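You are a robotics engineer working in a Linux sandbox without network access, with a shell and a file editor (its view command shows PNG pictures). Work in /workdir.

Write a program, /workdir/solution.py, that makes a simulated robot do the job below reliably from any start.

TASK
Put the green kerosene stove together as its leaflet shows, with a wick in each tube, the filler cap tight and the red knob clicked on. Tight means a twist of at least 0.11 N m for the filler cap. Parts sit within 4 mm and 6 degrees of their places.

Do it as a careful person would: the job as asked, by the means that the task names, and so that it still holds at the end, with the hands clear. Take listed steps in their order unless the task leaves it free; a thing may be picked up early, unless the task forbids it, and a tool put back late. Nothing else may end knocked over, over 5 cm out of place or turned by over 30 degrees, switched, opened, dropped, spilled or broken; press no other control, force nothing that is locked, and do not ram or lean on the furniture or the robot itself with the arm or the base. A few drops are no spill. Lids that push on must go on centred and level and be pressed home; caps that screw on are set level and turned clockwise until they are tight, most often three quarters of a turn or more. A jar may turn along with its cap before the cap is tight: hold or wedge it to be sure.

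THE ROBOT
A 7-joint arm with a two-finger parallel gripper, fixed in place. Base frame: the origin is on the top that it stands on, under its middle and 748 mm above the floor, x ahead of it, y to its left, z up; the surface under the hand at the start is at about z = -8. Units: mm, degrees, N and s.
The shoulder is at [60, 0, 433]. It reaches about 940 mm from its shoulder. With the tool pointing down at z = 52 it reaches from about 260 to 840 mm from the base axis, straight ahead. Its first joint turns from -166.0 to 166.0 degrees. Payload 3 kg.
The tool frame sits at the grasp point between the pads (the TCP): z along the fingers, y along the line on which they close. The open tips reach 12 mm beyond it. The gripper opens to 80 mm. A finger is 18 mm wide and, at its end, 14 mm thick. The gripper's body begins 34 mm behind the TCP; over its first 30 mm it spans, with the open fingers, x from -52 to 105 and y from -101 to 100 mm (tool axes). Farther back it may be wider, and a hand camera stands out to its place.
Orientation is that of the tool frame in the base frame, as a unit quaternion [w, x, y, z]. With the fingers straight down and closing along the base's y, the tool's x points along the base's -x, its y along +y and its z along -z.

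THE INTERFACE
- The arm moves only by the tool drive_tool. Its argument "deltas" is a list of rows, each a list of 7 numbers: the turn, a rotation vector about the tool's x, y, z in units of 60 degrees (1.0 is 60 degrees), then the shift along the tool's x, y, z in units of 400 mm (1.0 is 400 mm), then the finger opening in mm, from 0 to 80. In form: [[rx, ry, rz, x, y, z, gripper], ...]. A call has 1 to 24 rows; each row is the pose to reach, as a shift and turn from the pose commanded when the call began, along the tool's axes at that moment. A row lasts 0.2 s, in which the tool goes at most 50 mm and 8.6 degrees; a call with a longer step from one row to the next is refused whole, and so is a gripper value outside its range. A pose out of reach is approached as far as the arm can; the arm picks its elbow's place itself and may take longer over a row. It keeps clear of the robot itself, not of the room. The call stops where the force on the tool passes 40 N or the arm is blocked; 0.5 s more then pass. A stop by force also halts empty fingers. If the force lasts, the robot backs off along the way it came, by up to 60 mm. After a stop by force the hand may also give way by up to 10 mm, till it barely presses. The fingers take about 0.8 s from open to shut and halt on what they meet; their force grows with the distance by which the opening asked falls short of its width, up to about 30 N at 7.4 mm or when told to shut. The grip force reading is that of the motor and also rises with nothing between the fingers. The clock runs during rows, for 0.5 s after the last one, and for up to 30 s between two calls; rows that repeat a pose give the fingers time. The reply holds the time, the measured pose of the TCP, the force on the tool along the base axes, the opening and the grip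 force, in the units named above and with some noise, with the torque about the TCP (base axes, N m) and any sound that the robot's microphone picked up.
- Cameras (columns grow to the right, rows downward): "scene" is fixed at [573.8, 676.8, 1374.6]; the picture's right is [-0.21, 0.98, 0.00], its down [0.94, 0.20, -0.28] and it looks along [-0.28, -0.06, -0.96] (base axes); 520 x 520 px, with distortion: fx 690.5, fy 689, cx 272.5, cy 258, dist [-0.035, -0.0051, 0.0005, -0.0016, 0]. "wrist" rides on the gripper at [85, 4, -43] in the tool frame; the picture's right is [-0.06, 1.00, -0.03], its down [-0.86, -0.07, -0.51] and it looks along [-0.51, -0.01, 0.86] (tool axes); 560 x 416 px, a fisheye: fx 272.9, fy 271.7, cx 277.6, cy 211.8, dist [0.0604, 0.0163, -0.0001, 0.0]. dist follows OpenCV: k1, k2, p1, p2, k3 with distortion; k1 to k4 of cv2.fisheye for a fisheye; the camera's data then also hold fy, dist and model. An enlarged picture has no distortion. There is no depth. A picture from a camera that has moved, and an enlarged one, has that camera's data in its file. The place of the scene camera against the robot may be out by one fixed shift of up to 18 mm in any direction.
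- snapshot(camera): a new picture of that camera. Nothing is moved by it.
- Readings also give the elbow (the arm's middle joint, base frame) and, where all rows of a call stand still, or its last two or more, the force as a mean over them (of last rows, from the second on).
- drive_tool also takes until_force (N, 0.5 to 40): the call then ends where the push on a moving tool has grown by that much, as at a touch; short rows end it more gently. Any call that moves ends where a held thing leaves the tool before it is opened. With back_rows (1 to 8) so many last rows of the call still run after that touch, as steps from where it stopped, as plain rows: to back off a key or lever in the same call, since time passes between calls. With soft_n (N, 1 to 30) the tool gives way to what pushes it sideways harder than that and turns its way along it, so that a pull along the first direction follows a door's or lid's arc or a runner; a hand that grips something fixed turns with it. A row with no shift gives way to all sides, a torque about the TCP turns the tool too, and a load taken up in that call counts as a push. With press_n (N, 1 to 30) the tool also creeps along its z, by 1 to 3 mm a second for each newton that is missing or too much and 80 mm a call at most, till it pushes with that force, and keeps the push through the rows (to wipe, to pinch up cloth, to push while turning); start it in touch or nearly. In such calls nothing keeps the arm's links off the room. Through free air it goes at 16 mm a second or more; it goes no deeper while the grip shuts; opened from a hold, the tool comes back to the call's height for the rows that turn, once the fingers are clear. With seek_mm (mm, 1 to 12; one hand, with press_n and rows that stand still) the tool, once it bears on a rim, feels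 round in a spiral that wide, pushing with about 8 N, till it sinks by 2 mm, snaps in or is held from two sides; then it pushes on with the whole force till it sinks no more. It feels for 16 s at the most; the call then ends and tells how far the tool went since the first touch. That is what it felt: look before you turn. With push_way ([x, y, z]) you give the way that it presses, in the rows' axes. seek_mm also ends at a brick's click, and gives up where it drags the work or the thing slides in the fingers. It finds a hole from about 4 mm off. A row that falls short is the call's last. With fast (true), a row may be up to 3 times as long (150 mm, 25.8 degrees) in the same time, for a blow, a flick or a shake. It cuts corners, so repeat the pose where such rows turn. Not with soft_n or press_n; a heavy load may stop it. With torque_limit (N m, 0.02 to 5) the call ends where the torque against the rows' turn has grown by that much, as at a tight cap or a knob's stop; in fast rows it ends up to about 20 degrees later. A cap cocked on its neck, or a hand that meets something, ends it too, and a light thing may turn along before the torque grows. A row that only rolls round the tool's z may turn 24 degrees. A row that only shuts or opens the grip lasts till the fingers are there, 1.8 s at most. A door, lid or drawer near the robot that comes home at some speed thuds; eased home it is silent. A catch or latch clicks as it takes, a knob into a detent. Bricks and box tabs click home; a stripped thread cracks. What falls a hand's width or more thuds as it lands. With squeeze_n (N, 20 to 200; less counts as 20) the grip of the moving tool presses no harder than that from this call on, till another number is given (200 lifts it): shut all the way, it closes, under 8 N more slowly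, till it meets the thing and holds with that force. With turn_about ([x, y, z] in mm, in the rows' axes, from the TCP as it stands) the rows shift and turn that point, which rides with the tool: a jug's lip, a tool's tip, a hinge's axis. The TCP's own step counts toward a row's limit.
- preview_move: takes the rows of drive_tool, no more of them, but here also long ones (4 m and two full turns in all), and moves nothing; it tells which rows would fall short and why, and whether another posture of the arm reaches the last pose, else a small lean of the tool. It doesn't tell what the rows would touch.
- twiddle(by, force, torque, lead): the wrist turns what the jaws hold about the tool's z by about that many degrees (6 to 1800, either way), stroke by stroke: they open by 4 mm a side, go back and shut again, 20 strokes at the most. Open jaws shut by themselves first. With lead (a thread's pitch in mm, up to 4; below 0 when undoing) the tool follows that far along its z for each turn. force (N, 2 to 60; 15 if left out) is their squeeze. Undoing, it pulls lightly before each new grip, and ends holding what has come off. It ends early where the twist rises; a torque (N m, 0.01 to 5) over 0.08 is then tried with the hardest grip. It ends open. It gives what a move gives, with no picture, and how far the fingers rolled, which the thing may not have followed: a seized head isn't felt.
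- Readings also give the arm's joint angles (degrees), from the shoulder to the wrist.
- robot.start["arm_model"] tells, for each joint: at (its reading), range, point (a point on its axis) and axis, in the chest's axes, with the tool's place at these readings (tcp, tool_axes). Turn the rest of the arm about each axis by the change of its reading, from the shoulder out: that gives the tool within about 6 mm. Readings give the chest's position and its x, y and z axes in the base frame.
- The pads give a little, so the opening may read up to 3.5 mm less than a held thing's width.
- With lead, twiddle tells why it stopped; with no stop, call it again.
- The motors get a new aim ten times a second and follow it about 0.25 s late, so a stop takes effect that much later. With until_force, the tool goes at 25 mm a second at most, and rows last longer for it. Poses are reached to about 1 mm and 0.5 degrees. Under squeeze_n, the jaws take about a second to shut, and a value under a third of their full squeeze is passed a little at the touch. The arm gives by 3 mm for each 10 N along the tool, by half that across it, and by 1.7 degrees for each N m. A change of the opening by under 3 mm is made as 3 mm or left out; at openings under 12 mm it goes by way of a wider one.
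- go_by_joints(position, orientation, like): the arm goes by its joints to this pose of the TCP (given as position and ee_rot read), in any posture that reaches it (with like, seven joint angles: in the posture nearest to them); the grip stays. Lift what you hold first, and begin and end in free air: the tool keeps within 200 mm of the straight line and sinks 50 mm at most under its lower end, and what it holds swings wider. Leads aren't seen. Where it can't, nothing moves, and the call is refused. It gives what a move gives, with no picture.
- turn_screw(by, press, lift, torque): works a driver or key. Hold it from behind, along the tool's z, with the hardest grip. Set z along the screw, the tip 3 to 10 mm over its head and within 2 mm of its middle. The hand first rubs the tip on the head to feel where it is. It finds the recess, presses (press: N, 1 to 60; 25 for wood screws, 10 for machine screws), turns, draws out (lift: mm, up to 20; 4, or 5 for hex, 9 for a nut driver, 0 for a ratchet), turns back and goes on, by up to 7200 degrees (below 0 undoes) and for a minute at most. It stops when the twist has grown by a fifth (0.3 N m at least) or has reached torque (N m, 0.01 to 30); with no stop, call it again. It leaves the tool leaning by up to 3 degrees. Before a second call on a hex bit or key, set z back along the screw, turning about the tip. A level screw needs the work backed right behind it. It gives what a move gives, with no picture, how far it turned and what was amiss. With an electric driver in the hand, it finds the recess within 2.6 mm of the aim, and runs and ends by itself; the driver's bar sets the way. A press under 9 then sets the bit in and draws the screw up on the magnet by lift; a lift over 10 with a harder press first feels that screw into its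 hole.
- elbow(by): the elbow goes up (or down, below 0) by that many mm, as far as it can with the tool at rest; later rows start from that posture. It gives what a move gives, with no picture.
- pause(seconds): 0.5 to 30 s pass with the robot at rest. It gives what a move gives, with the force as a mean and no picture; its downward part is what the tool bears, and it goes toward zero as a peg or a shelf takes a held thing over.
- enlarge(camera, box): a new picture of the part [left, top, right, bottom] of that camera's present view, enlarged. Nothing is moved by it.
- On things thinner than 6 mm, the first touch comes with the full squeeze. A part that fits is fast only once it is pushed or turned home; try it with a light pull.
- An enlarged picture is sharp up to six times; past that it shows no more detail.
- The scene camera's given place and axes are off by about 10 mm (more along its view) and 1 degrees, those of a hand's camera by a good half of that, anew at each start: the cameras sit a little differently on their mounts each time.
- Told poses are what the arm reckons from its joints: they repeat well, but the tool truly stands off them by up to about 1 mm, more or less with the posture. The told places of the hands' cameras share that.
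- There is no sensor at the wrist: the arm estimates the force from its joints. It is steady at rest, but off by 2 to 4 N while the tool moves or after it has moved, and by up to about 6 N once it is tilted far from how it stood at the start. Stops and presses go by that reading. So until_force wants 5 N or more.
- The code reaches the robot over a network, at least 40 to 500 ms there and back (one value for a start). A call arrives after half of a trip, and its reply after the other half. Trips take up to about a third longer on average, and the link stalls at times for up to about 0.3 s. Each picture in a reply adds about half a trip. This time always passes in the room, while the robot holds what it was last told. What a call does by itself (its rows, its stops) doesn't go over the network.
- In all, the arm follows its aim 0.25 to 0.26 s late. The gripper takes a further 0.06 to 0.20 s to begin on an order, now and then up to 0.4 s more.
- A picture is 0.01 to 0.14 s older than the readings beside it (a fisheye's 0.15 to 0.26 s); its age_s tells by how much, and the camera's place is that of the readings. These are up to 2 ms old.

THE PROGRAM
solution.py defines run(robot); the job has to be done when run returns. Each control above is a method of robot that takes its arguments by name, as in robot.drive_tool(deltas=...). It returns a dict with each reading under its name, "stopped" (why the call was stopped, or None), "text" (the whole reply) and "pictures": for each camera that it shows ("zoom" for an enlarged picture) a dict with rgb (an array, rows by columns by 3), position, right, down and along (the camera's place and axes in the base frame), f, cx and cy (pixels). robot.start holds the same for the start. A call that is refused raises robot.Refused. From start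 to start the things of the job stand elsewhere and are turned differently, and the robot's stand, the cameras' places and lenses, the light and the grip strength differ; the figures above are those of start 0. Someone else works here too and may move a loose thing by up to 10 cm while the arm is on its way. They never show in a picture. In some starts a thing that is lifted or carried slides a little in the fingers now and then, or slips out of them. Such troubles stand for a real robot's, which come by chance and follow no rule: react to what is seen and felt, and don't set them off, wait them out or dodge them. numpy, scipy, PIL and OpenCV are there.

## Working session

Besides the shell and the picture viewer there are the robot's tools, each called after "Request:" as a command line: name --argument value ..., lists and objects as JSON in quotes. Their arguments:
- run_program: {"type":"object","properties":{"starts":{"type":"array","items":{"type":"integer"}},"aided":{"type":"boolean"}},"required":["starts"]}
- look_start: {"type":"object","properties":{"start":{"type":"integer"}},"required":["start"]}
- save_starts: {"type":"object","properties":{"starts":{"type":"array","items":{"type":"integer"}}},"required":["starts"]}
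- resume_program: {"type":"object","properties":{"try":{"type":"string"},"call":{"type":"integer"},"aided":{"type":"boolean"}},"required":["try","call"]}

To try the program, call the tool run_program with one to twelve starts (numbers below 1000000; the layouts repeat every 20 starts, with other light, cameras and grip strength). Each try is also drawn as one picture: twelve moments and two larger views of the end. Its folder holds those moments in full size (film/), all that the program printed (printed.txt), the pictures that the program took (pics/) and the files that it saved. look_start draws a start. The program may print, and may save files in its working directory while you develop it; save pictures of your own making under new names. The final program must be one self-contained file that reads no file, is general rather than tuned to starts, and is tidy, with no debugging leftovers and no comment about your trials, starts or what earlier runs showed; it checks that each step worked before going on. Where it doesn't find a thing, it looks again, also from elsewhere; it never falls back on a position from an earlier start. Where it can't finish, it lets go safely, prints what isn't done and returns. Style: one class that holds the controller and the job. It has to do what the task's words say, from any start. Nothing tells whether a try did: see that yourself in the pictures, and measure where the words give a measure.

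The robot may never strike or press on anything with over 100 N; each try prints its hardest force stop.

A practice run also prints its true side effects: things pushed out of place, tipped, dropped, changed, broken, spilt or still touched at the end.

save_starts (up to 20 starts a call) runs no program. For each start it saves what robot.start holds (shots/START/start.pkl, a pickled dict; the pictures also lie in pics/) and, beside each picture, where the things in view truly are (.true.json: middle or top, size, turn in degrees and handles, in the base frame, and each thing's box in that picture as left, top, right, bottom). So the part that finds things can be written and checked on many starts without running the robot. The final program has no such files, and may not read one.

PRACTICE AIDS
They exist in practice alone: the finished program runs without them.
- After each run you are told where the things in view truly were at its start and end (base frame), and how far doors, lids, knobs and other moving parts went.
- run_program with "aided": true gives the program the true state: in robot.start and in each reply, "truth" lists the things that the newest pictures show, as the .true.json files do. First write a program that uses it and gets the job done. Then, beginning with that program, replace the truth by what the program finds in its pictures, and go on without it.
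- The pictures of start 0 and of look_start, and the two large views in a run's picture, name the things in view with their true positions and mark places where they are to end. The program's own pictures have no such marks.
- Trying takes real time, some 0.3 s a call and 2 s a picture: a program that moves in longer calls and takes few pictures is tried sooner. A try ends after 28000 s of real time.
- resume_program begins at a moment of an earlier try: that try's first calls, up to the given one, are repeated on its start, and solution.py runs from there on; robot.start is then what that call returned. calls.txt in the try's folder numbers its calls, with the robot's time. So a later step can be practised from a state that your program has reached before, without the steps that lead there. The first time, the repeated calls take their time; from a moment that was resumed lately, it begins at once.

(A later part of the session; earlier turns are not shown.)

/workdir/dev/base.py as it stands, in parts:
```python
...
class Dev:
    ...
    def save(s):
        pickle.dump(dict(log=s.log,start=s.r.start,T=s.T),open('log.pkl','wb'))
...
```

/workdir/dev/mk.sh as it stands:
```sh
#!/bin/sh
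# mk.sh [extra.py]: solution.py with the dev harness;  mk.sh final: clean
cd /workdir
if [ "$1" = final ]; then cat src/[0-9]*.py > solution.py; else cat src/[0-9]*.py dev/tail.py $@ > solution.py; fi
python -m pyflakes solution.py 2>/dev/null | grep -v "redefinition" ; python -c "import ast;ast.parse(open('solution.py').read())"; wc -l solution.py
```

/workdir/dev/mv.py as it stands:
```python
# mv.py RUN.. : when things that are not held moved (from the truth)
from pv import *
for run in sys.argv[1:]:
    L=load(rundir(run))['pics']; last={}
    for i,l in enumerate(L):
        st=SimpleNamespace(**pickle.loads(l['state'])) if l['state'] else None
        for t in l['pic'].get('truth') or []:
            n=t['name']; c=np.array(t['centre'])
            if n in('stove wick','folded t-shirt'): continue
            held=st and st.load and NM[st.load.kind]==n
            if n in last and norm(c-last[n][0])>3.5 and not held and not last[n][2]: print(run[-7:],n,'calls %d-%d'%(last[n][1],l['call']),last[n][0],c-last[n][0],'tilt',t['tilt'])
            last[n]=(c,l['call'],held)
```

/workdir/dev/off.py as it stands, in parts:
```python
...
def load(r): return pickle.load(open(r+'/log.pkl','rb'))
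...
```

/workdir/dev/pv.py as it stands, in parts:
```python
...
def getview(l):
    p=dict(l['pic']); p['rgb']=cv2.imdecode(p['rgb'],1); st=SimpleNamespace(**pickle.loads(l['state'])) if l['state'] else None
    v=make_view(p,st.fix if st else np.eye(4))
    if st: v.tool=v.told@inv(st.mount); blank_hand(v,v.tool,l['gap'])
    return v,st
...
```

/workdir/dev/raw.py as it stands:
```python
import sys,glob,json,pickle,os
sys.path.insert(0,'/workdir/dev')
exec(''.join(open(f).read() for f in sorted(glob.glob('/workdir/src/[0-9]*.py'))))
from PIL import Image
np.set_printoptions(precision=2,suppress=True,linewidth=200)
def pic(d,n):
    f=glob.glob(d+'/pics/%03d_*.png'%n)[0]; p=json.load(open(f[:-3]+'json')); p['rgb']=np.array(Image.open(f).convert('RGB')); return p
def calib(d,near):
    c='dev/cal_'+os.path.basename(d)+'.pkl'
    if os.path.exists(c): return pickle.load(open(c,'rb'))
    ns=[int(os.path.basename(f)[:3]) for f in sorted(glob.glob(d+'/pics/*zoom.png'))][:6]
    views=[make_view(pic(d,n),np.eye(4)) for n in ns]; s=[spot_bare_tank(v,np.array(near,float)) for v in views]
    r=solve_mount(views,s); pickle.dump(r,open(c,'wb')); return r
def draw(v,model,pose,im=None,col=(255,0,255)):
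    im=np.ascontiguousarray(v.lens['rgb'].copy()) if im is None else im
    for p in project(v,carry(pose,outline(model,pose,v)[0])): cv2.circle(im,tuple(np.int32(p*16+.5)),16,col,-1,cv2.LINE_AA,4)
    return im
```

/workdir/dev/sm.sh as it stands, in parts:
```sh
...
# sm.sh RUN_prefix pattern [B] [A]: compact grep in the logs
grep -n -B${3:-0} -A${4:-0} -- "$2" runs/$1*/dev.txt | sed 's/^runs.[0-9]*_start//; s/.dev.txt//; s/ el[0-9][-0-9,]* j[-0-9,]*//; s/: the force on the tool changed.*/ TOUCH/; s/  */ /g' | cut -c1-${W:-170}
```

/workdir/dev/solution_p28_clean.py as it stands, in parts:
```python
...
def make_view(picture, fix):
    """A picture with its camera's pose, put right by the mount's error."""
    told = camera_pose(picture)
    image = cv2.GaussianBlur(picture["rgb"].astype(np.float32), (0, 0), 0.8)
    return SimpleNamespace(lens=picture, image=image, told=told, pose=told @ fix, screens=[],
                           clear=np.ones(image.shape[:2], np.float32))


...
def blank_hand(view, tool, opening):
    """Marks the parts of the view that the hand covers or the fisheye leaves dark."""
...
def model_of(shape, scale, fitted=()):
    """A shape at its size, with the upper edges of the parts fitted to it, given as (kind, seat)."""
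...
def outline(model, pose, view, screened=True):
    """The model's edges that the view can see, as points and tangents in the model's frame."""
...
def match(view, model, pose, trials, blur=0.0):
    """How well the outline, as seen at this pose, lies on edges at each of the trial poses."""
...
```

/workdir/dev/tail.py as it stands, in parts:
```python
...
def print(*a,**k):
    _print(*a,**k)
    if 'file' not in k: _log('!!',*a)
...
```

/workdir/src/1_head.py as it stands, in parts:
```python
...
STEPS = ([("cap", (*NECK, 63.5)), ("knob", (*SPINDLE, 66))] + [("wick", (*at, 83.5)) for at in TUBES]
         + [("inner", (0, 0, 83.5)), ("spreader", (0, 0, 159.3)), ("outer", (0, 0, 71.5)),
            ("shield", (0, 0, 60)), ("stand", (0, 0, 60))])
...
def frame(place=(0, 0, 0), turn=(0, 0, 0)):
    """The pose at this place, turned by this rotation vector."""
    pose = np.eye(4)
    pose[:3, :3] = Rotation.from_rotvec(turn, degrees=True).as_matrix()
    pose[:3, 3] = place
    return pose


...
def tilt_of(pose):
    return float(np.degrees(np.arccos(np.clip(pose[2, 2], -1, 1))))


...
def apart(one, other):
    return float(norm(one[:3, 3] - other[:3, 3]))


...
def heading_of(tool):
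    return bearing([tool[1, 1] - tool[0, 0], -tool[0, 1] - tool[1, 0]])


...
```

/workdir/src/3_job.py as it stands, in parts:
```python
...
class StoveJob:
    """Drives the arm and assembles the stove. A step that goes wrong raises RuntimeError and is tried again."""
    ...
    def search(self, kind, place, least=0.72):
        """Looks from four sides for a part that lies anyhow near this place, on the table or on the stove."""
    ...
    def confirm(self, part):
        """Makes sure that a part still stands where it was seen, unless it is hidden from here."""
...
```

```bash
cd /workdir; python dev/mv.py runs/040_start200 | cut -c1-200; grep -n -B8 -A3 '!! filler' runs/040_start200/dev.txt | cut -c1-230; echo; grep -n -B4 -A3 'force on the tool\|stopped in row' runs/040_start210/dev.txt | grep -v "push on\|has grown" | grep -B4 -A3 "pass" | cut -c1-250 | head -30
```

```text
tart200 stove tank calls 77-80 [168. 498.  50.] [72. -2.  0.] tilt 0
tart200 filler cap calls 209-270 [299. 559.  68.] [ 1.  0. -4.] tilt 0
80-79 t241 follow<fly<take  [170.6 671.1 153.9] h110 F [ 0.8 -1.6  0.4] Mz 0.11 g 45.0 0.2 el599,-19 j75,45,7,-7,41,-25
81-   #33 confirm<take cap 0.98 [170.8 671.8  -7.7] tilt 0.0  err [ 0.8 -0.2  0.3] tilt 0 
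82-   #33 confirm<take cap 0.98 [170.8 671.8  -7.7] tilt 0.0  err [ 0.8 -0.2  0.3] tilt 0 
83-81 t247 follow<feel<lower  [170.7 671.6  50.5] h110 F [ 0.3 -0.9  0.4] Mz 0.12 g 45.0 0.1 el530,-17 j76,58,5,-7,34,-25
84-   #34 confirm<take cap 0.89 [171.3 671.3  -7.7] tilt 0.0  err [ 1.3 -0.7  0.3] tilt 0 
85-   #34 confirm<take cap 0.89 [171.3 671.3  -7.7] tilt 0.0  err [ 1.3 -0.7  0.3] tilt 0 
86-83 t252 follow<feel<lower  [171.9 672.3  19.2] h110 F [-0.1 -1.4  0.8] Mz 0.0 g 45.0 0.1 el506,-16 j77,62,4,-8,32,-25 stopped in row 13: the force on the tool changed by as much 
87-84 t253 follow<feel<lower  [171.5 671.3  18.4] h110 F [ 0.9 -0.3 -0.5] Mz 0.08 g 45.0 0.0 el505,-15 j77,63,4,-8,33,-25 stopped in row 3: the force on the tool changed by as much a
88:!! filler cap: the hand met something on its way down
89-85 t255 follow<rise<withdraw  [171.3 670.8  48.5] h110 F [-0.4 -0.9 -1.3] Mz -0.07 g 45.0 0.2 el530,-18 j76,58,5,-8,34,-25
90-86 t260 follow<fly<withdraw  [172.8 669.4 300.3] h110 F [ 0.7 -1.7 -0.5] Mz 0.01 g 45.0 0.0 el663,-16 j74,31,8,-4,55,-27
91-87 t265 follow<fly<inspect  [182.1 468.9 255.3] h110 F [ 1.1 -0.5 -0.7] Mz 0.04 g 45.0 0.1 el738,-6 j66,6,9,-1,33,-34

271:247 t687 follow<feel<press  [362.4 361.9  86.7] h100 F [0.2 1.1 1. ] Mz -0.1 g 0.0 20.1 el657,-17 j45,32,3,-10,10,-42 stopped in row 5: the force on the tool changed by as much a
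272:248 t688 follow<feel<press  [362.6 361.9  86.7] h100 F [0.7 0.9 1.2] Mz -0.07 g 0.0 19.7 el657,-17 j45,32,3,-10,10,-42 stopped in row 2: the force on the tool changed by as much a
273-249 t690 press<secure  [362.7 362.1  86.5] h100 F [-2.7 -2.6 14.2] Mz -0.1 g 0.0 20.5 el657,-17 j45,32,3,-10,10,-42
274-250 t692 press<secure  [362.7 362.1  86.3] h100 F [-4.5 -4.9 22.5] Mz -0.12 g 0.0 20.7 el657,-17 j45,32,3,-10,10,-42
275:251 t694 press<secure  [361.7 361.8  85.3] h100 F [-0.9  0.1 -0.2] Mz -0.01 g 0.2 0.0 el657,-17 j45,32,3,-10,10,-42 heard: snap stopped in row 2: the force on the tool passed its limit at 
276-252 t695 follow<rise<press  [362.5 361.8 120.1] h100 F [ 0.7  0.2 -0.9] Mz -0.35 g 0.0 0.0 el680,-18 j43,26,5,-10,14,-43
277-253 t698 follow<fly<inspect  [365.7 359.2 203.2] h100 F [ 1.8  1.2 -0.8] Mz -0.31 g 0.0 0.0 el724,-13 j39,12,10,-5,25,-47
278-   #76 locate<secure knob 0.95 [362.8 361.5  56.5] tilt 0.4  err [-0.1  0.5 -0.2] tilt 0 
```

```bash
cd /workdir; cat > dev/strains.py <<'E'
import sys,re,glob
for d in sys.argv[1:]:
    out=[];cur=[]
    for l in open(d+'/dev.txt'):
        m=re.search(r'> plan_grip (\w+) cost ([\d.]+) strain ([\d.]+) turn (\S+) tilt (\d+)',l)
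        if m: cur.append((float(m[2]),float(m[3]),m[1],m[5]))
        elif cur and 'fly<take' in l:
            k=cur[0][2]; n=6-sum(o[0]=='w' for o in out) if k=='wick' else 1
            b=min(cur[:max(n,1)]); out.append('%s%.0f'%(b[2][:2] if k!='wick' else 'w',b[1])+('/%s'%b[3] if b[3]!='0' else '')); cur=[]
        elif l.startswith('!!') and 'met' in l: out.append('MET')
    print(d[5:],' '.join(out))
E
python dev/strains.py runs/040* runs/038* runs/037*
```

```text
040_start200 ca4 MET ca3 kn1 w0 w2 w2/7 w4 w7 w5 in0 sp4/21 ou1 sh1 st2
040_start209 ca0 kn2 w0 w0 w0 w1 w1 w1/7 in2 sp1 ou1 ou1 sh1 st1
040_start210 ca0 kn0 kn2 w0 w0 w1 w2 w2/14 w6 in1 sp0 ou2 sh1 st1
040_start340 ca4 kn1 w1 w0 w1 w2/7 w4 w4/7 in3 sp4/7 ou2 sh1 st2
040_start341 ca2 kn2 w0 w0 w0 w0 w3 w1/7 in2/14 sp0 ou1 sh1 st2
040_start342 ca3 kn0 w0 w0 w0 w0/7 w1/7 w0/14 in2/14 sp0 ou1 sh1 sh1 st2 st2
040_start343 ca2 kn0 w1 w1 w3 w6 w2/21 w5/7 in2/28 sp1 ou1 sh1 sh1 st2
040_start344 ca0 kn2 w0 w0 w0 w4 w3 w4 in4/7 sp0 ou2 sh1 st1
040_start345 ca0 kn0 w1 w3 w2 w4/21 w5/21 w8/7 in2/7 sp0 ou2 sh1 st1
040_start346 ca4/14 kn0 w0 w0 w0 w2 w4 w4 in0/14 sp0 ou1 sh1 st2
040_start347 ca7 kn0 w0 w0 w0 w0 w2 w0/7 in2/14 sp4/7 ou1 ou3/7 sh1 st2
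040_start348 ca2 kn4/7 w0 w0 w0 w0 w0 w0/7 in1/28 sp0 ou1 sh1 st2
038_start325 ca0 kn0 w1 w3 w2 w4/21 w9/7 w5/21 in2/7 sp0 ou2 sh1 st1
038_start329 ca0 kn2 w0 w0 w0 w1 w1 w1/7 in2 sp1 ou1 sh1 sh1 st1
038_start330 ca0 kn0 w0 w0 w1 w2 w2/14 w6 in1 sp0 ou2 sh1 st1
038_start331 ca2 kn6 w0 w0 w0 w0 w1 w0 in1/14 sp3 ou1 sh1 sh1 st1
038_start332 ca3 kn2 w0 w0 w1 w1 w2 w2 in0 sp0 ou1 sh1 st2
038_start333 ca9 kn7 w0 w0 w1 w2 w0/7 w1/7 in1/14 sp2 ou1 sh1 st2
038_start334 ca48/7 ca15 kn4/21 w1 w2 w3 w5/21 w10/14 w7/28 in2/7 sp4/7 ou1 sh1 st2
038_start335 ca1 kn2 w0 w0 w0 w0 w0 w0/7 in3/7 sp4/21 ou1 sh1 st2
038_start336 ca3 kn4/7 w0 w0 w2 w3 w3/21 w4/21 in4/21 sp4/21 ou1 sh1 st2
038_start337 ca0 kn5/14 w4/7 w4/14 w7/14 w12/14 w15 w8/28 in6/7 sp0 ou1 sh1 st2
038_start338 ca0 kn6/7 w0 w0 w1 w2 w4 w0/7 in0/21 sp1 ou1 sh1 st2
038_start339 ca3 kn0 w2 w2 w2 w2 w5 w4/14 in0/14 sp0 ou1 sh1 st1
037_start314 ca45/14 ca16 kn5/21 w1 w2 w3 w5/21 w4/28 w7/7 in2/7 sp6/7 ou1 sh1 st2
037_start315 ca1 kn2 w0 w0 w0 w1/7 w6 w3/14 in3/7 sp5/21 ou1 sh1 st2
037_start316 ca3 kn5/7 w0 w0 w2 w3 w3/21 w4/21 in4/21 sp2/28 ou1
037_start320 ca5 kn2 w1 w2 w2/7 w5 w7 w4/7 in2 sp4/7 MET sp8/28 ou1 sh1 st2
037_start321 ca2 kn3 kn18 w0 w0 w0 w3 w4 w4 in3/14 sp0 ou1 sh1 st2
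037_start322 ca3 kn0 w0 w0 w0 w0/7 w1/7 w0/14 in2/14 sp0 ou1 sh1 sh1 st2
037_start323 ca2 kn0 w1 w1 w3 w6 w2/21 w5/7 in2/28 sp1 ou1 sh1 st2
037_start324 ca0 kn2 w0 w0 w0 w3 w4 w2 in4/7 sp0 ou2 sh1 st1
037_start325 ca0 kn0 w1 w3 w2 w4/21 w6/21 w8/7 in2/7 sp0 sp1 ou2
037_start326 ca4/14 kn0 w0 w0 w0 w2 w4 w4 in0/14 in2/7 sp0 ou1 sh1 st2
037_start327 ca7 kn0 w0 w0 w0 w0 w2 w0/7 in3/14 sp3/14 ou1 sh1 st2
037_start328 ca2 kn5 w0 w0 w0 w0 w1 w0/7 in3/28 sp0 ou1 sh1 st2
```

```bash
cd /workdir; cat > dev/t_w.py <<'E'
from raw import *
import pv
ims=[]
for d,near,ns,W,aided in (('runs/039_start209',(248,479),(243,245),[(244,711),(213,688),(221,742),(190,719),(197,773),(166,749)],'runs/040_start209'),('runs/039_start200',(168,498),(310,312),[(99,714),(65,688),(72,748),(39,721),(46,781),(13,755)],'runs/040_start200')):
    fix,tank,scale,stray=calib(d,near); st=pv.getview(pv.load(aided)['pics'][5])[1]
    j=StoveJob.__new__(StoveJob); j.tank,j.scale,j.fix,j.fitted=tank,scale,fix,STEPS[:2]; m=model_of('stored wick',scale)
    j.loose=[SimpleNamespace(kind='wick',model=m,pose=frame((*w,tank[2,3]+5.8*scale))) for w in W]
    for n in ns:
        v=make_view(pic(d,n),fix); v.tool=v.told@inv(st.mount); blank_hand(v,v.tool,25); j.look=lambda *a:v
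        p=min(j.loose,key=lambda p:apart(p.pose,v.tool)); w=p.pose[:3,3].copy(); p.pose[:2,3]=v.tool[:2,3]
        j.confirm(p); print(n,'tool',v.tool[:3,3],heading_of(v.tool),tilt_of(v.tool),'true',w,'fit',p.pose[:3,3],match(v,m,p.pose,[p.pose])); ims.append(cv2.resize(draw(v,m,p.pose),(750,750*v.image.shape[0]//v.image.shape[1])))
Image.fromarray(np.hstack([np.vstack(ims[:2])[:1300],np.vstack(ims[2:])[:1300]])).save('v/a.png')
E
python dev/t_w.py; grep -A7 '^205 ' runs/039_start209/calls.txt; grep -A7 '^263 ' runs/039_start200/calls.txt; grep -A7 '^241 ' runs/039_start200/calls.txt
```

```text
243 tool [243.83 711.   154.42] 89.8434124535003 179.73253177170295 true [244.  711.   -2.5] fit [244.13 711.05  -2.5 ] [0.8]
245 tool [244.23 711.5   85.52] 89.84562814786929 179.73082388807424 true [244.13 711.05  -2.5 ] fit [244.34 710.9   -2.5 ] [0.65]
310 tool [ 15.6  752.63 153.37] 119.6982974224463 179.69140005761804 true [ 13.   755.    -1.85] fit [ 13.63 754.16  -1.85] [0.82]
312 tool [ 15.11 752.84  88.18] 119.69160149578184 179.69719778803093 true [ 13.63 754.16  -1.85] fit [ 13.76 753.82  -1.85] [0.72]
205 543.4 s snapshot
206 546.4 s drive_tool
207 547.7 s drive_tool
208 549.2 s drive_tool
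209 552.8 s drive_tool
210 557.8 s drive_tool
211 558.3 s enlarge
212 560.4 s drive_tool
263 754.0 s enlarge
264 757.0 s drive_tool
265 758.5 s drive_tool
266 760.4 s drive_tool
267 764.2 s drive_tool
268 770.3 s drive_tool
269 771.0 s enlarge
270 773.5 s drive_tool
241 697.2 s enlarge
242 701.5 s drive_tool
243 703.0 s drive_tool
244 705.0 s drive_tool
245 710.4 s drive_tool
246 711.1 s snapshot
247 712.9 s drive_tool
248 715.0 s drive_tool
```

```bash
cd /workdir; for r in 033 036 037 038 040; do echo $r $(cat runs/$r*/dev.txt | grep -c 'follow<feel<lower') $(cat runs/$r*/dev.txt | grep 'follow<feel<lower' | grep -c stopped); done; grep 'follow<feel<lower' runs/0{33,36,37,38,40}*/dev.txt | grep stopped | sed 's/runs.//; s/.dev.txt//; s/follow<feel<lower//; s/ the force on.*//; s/el[0-9].*stopped//' | cut -c1-150
```

```text
033 458 0
036 477 5
037 490 5
038 497 0
040 503 2
036_start304:377 t880   [ 72.4 411.2 165.6] h129 F [-0.5  2.6  3.2] Mz -0.04 g 16.6 0.2  in row 14:
036_start304:378 t881   [ 72.5 411.  165.6] h129 F [-0.6  1.5  3.7] Mz -0.05 g 16.6 0.4  in row 3:
036_start314:220 t685   [ 438.3 -311.6   71. ] h150 F [ 0.7 -4.1  0.3] Mz -0.26 g 42.2 0.1  in row 14:
036_start314:221 t686   [ 439.  -312.2   70.8] h150 F [ 1.  -1.7  1. ] Mz -0.15 g 42.2 0.2  in row 3:
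036_start317:267 t718   [564.5 579.6  59. ] h180 F [-0.1  0.9 -0.8] Mz 0.01 g 25.7 0.1  in row 12:
037_start314:227 t649   [669.  -14.5 119. ] h90 F [-1.6 -1.8 -0.2] Mz 0.04 g 25.8 0.1  in row 6:
037_start314:264 t740   [731.   47.6 101.8] h130 F [-1.3 -1.1 -0.4] Mz -0.08 g 26.2 0.0  in row 8:
037_start314:283 t785   [638.5  15.3 143.5] h120 F [ 0.6 -0.9  0.9] Mz -0.08 g 26.2 0.1  in row 3:
037_start320:324 t830   [394.6 460.8  72.4] h-130 F [0.5 0.2 1.6] Mz 0.22 g 29.8 0.0  in row 10:
037_start320:325 t832   [395.  461.2  72.2] h-130 F [1.1 2.1 3.1] Mz 0.15 g 29.8 0.0  in row 3:
040_start200:83 t252   [171.9 672.3  19.2] h110 F [-0.1 -1.4  0.8] Mz 0.0 g 45.0 0.1  in row 13:
040_start200:84 t253   [171.5 671.3  18.4] h110 F [ 0.9 -0.3 -0.5] Mz 0.08 g 45.0 0.0  in row 3:
```

View /workdir/v/a.png

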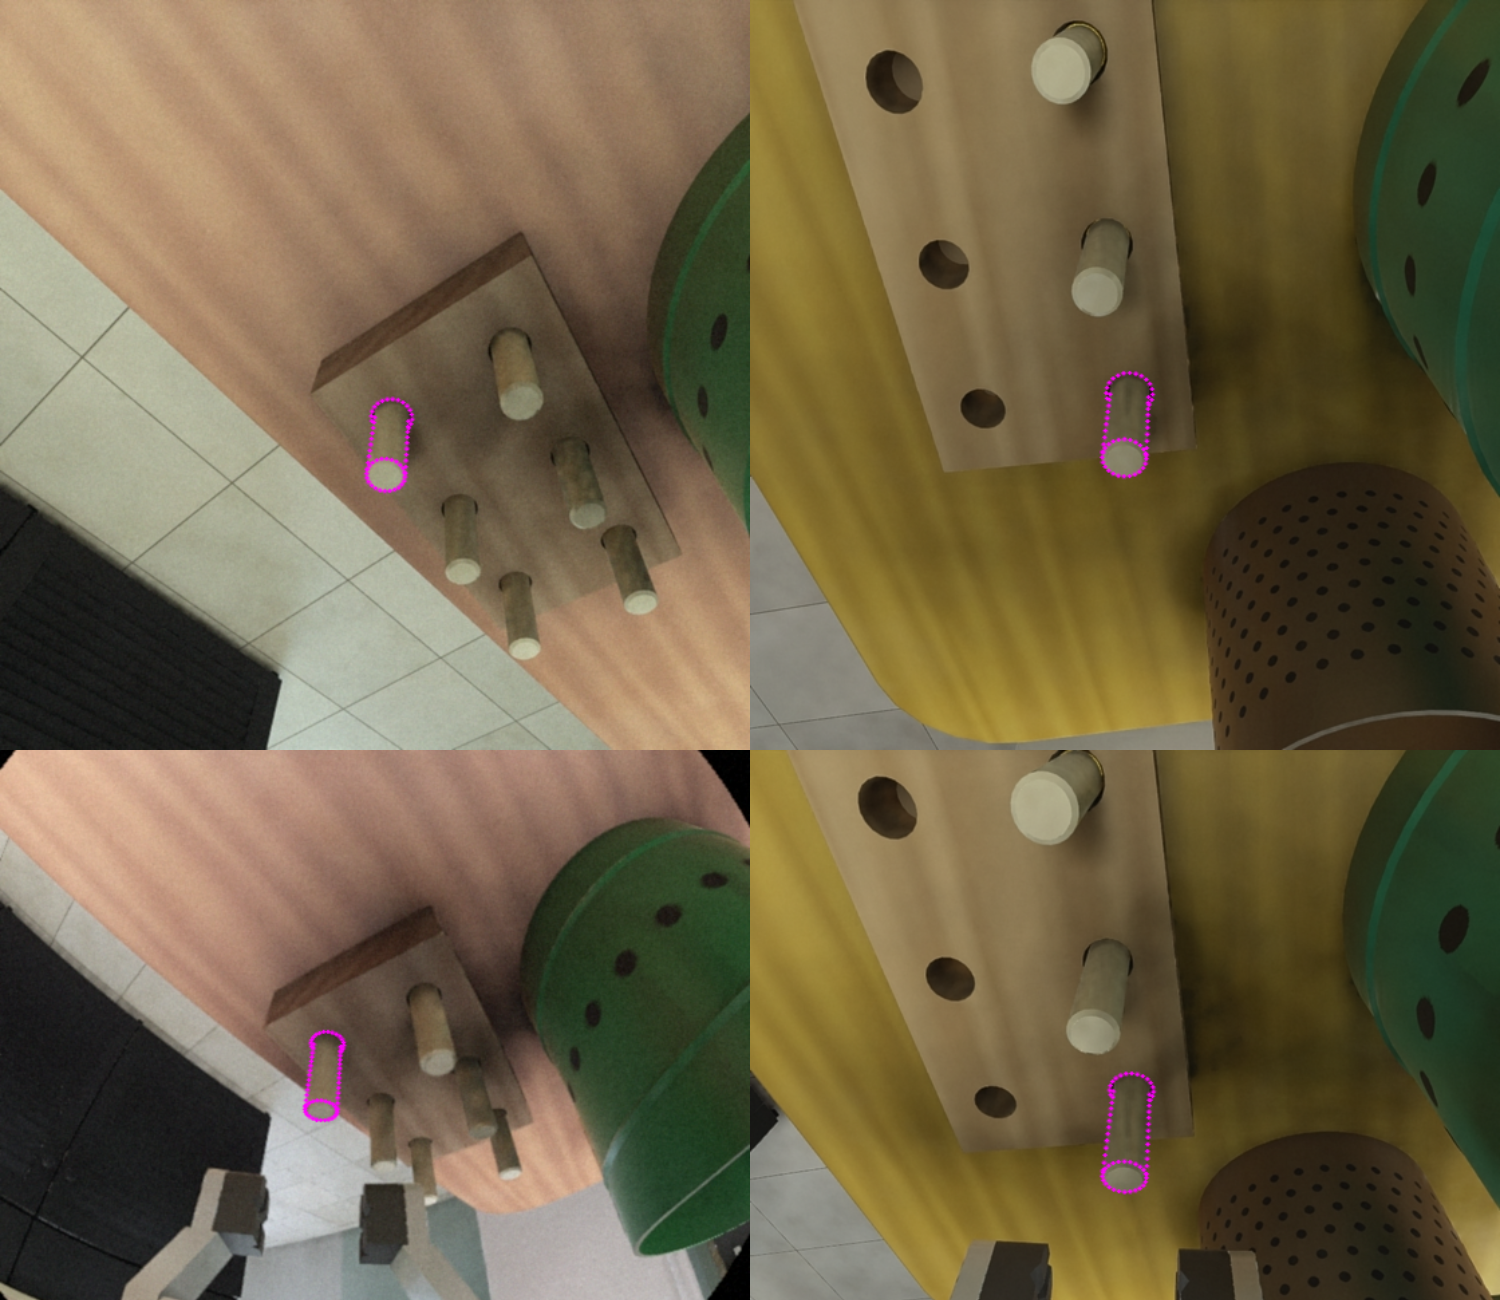

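```bash
cd /workdir; cat > dev/t_w2.py <<'E'
from raw import *
for d,near,ns,k,at in (('runs/039_start209',(248,479),(240,243,245,252),'shield',(99,596)),('runs/039_start200',(168,498),(307,310,312),'outer',(-94,791))):
    fix,tank,scale,stray=calib(d,near); m=model_of(k,scale)
    for n in ns:
        v=make_view(pic(d,n),fix); best=[]
        for x,y in product(range(-60,61,20),repeat=2):
            p0=frame((at[0]+x,at[1]+y,tank[2,3])); T=[frame((a,b,0))@p0 for a,b in product(range(-10,11),repeat=2)]
            s=match(v,m,p0,T,1); best.append((s.max()*min(1,len(outline(m,p0,v)[0])/30),T[s.argmax()][:2,3]))
        print(n,k,at,max(best,key=lambda b:b[0]))
E
python dev/t_w2.py
```

```text
240 shield (99, 596) (np.float64(0.8647763747747679), array([100., 595.]))
243 shield (99, 596) (np.float64(0.6081391713614526), array([114., 666.]))
245 shield (99, 596) (np.float64(0.7778754150734147), array([113., 666.]))
252 shield (99, 596) (np.float64(0.8609383798383393), array([114., 666.]))
307 outer (-94, 791) (np.float64(0.8848022244072493), array([-93., 788.]))
310 outer (-94, 791) (np.float64(0.7501725319915045), array([-93., 790.]))
312 outer (-94, 791) (np.float64(0.5826264229787292), array([-92., 789.]))
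```

```bash
cd /workdir; sed -i "s/for d,near,ns,k,at in .*/for d,near,ns,k,at in [('runs\/039_start200',(168,498),(307,310,312,319),'shield',(-19,605))]:/" dev/t_w2.py; python dev/t_w2.py
```

```text
307 shield (-19, 605) (np.float64(0.8645081007506147), array([-17., 604.]))
310 shield (-19, 605) (np.float64(0.7241264523593471), array([-71., 646.]))
312 shield (-19, 605) (np.float64(0.7915846360979201), array([-63., 643.]))
319 shield (-19, 605) (np.float64(0.9037210869884971), array([-62., 641.]))
```

```bash
cd /workdir; dev/mk.sh final; cp solution.py dev/solution_p29_clean.py
```

```text
1599 solution.py
```

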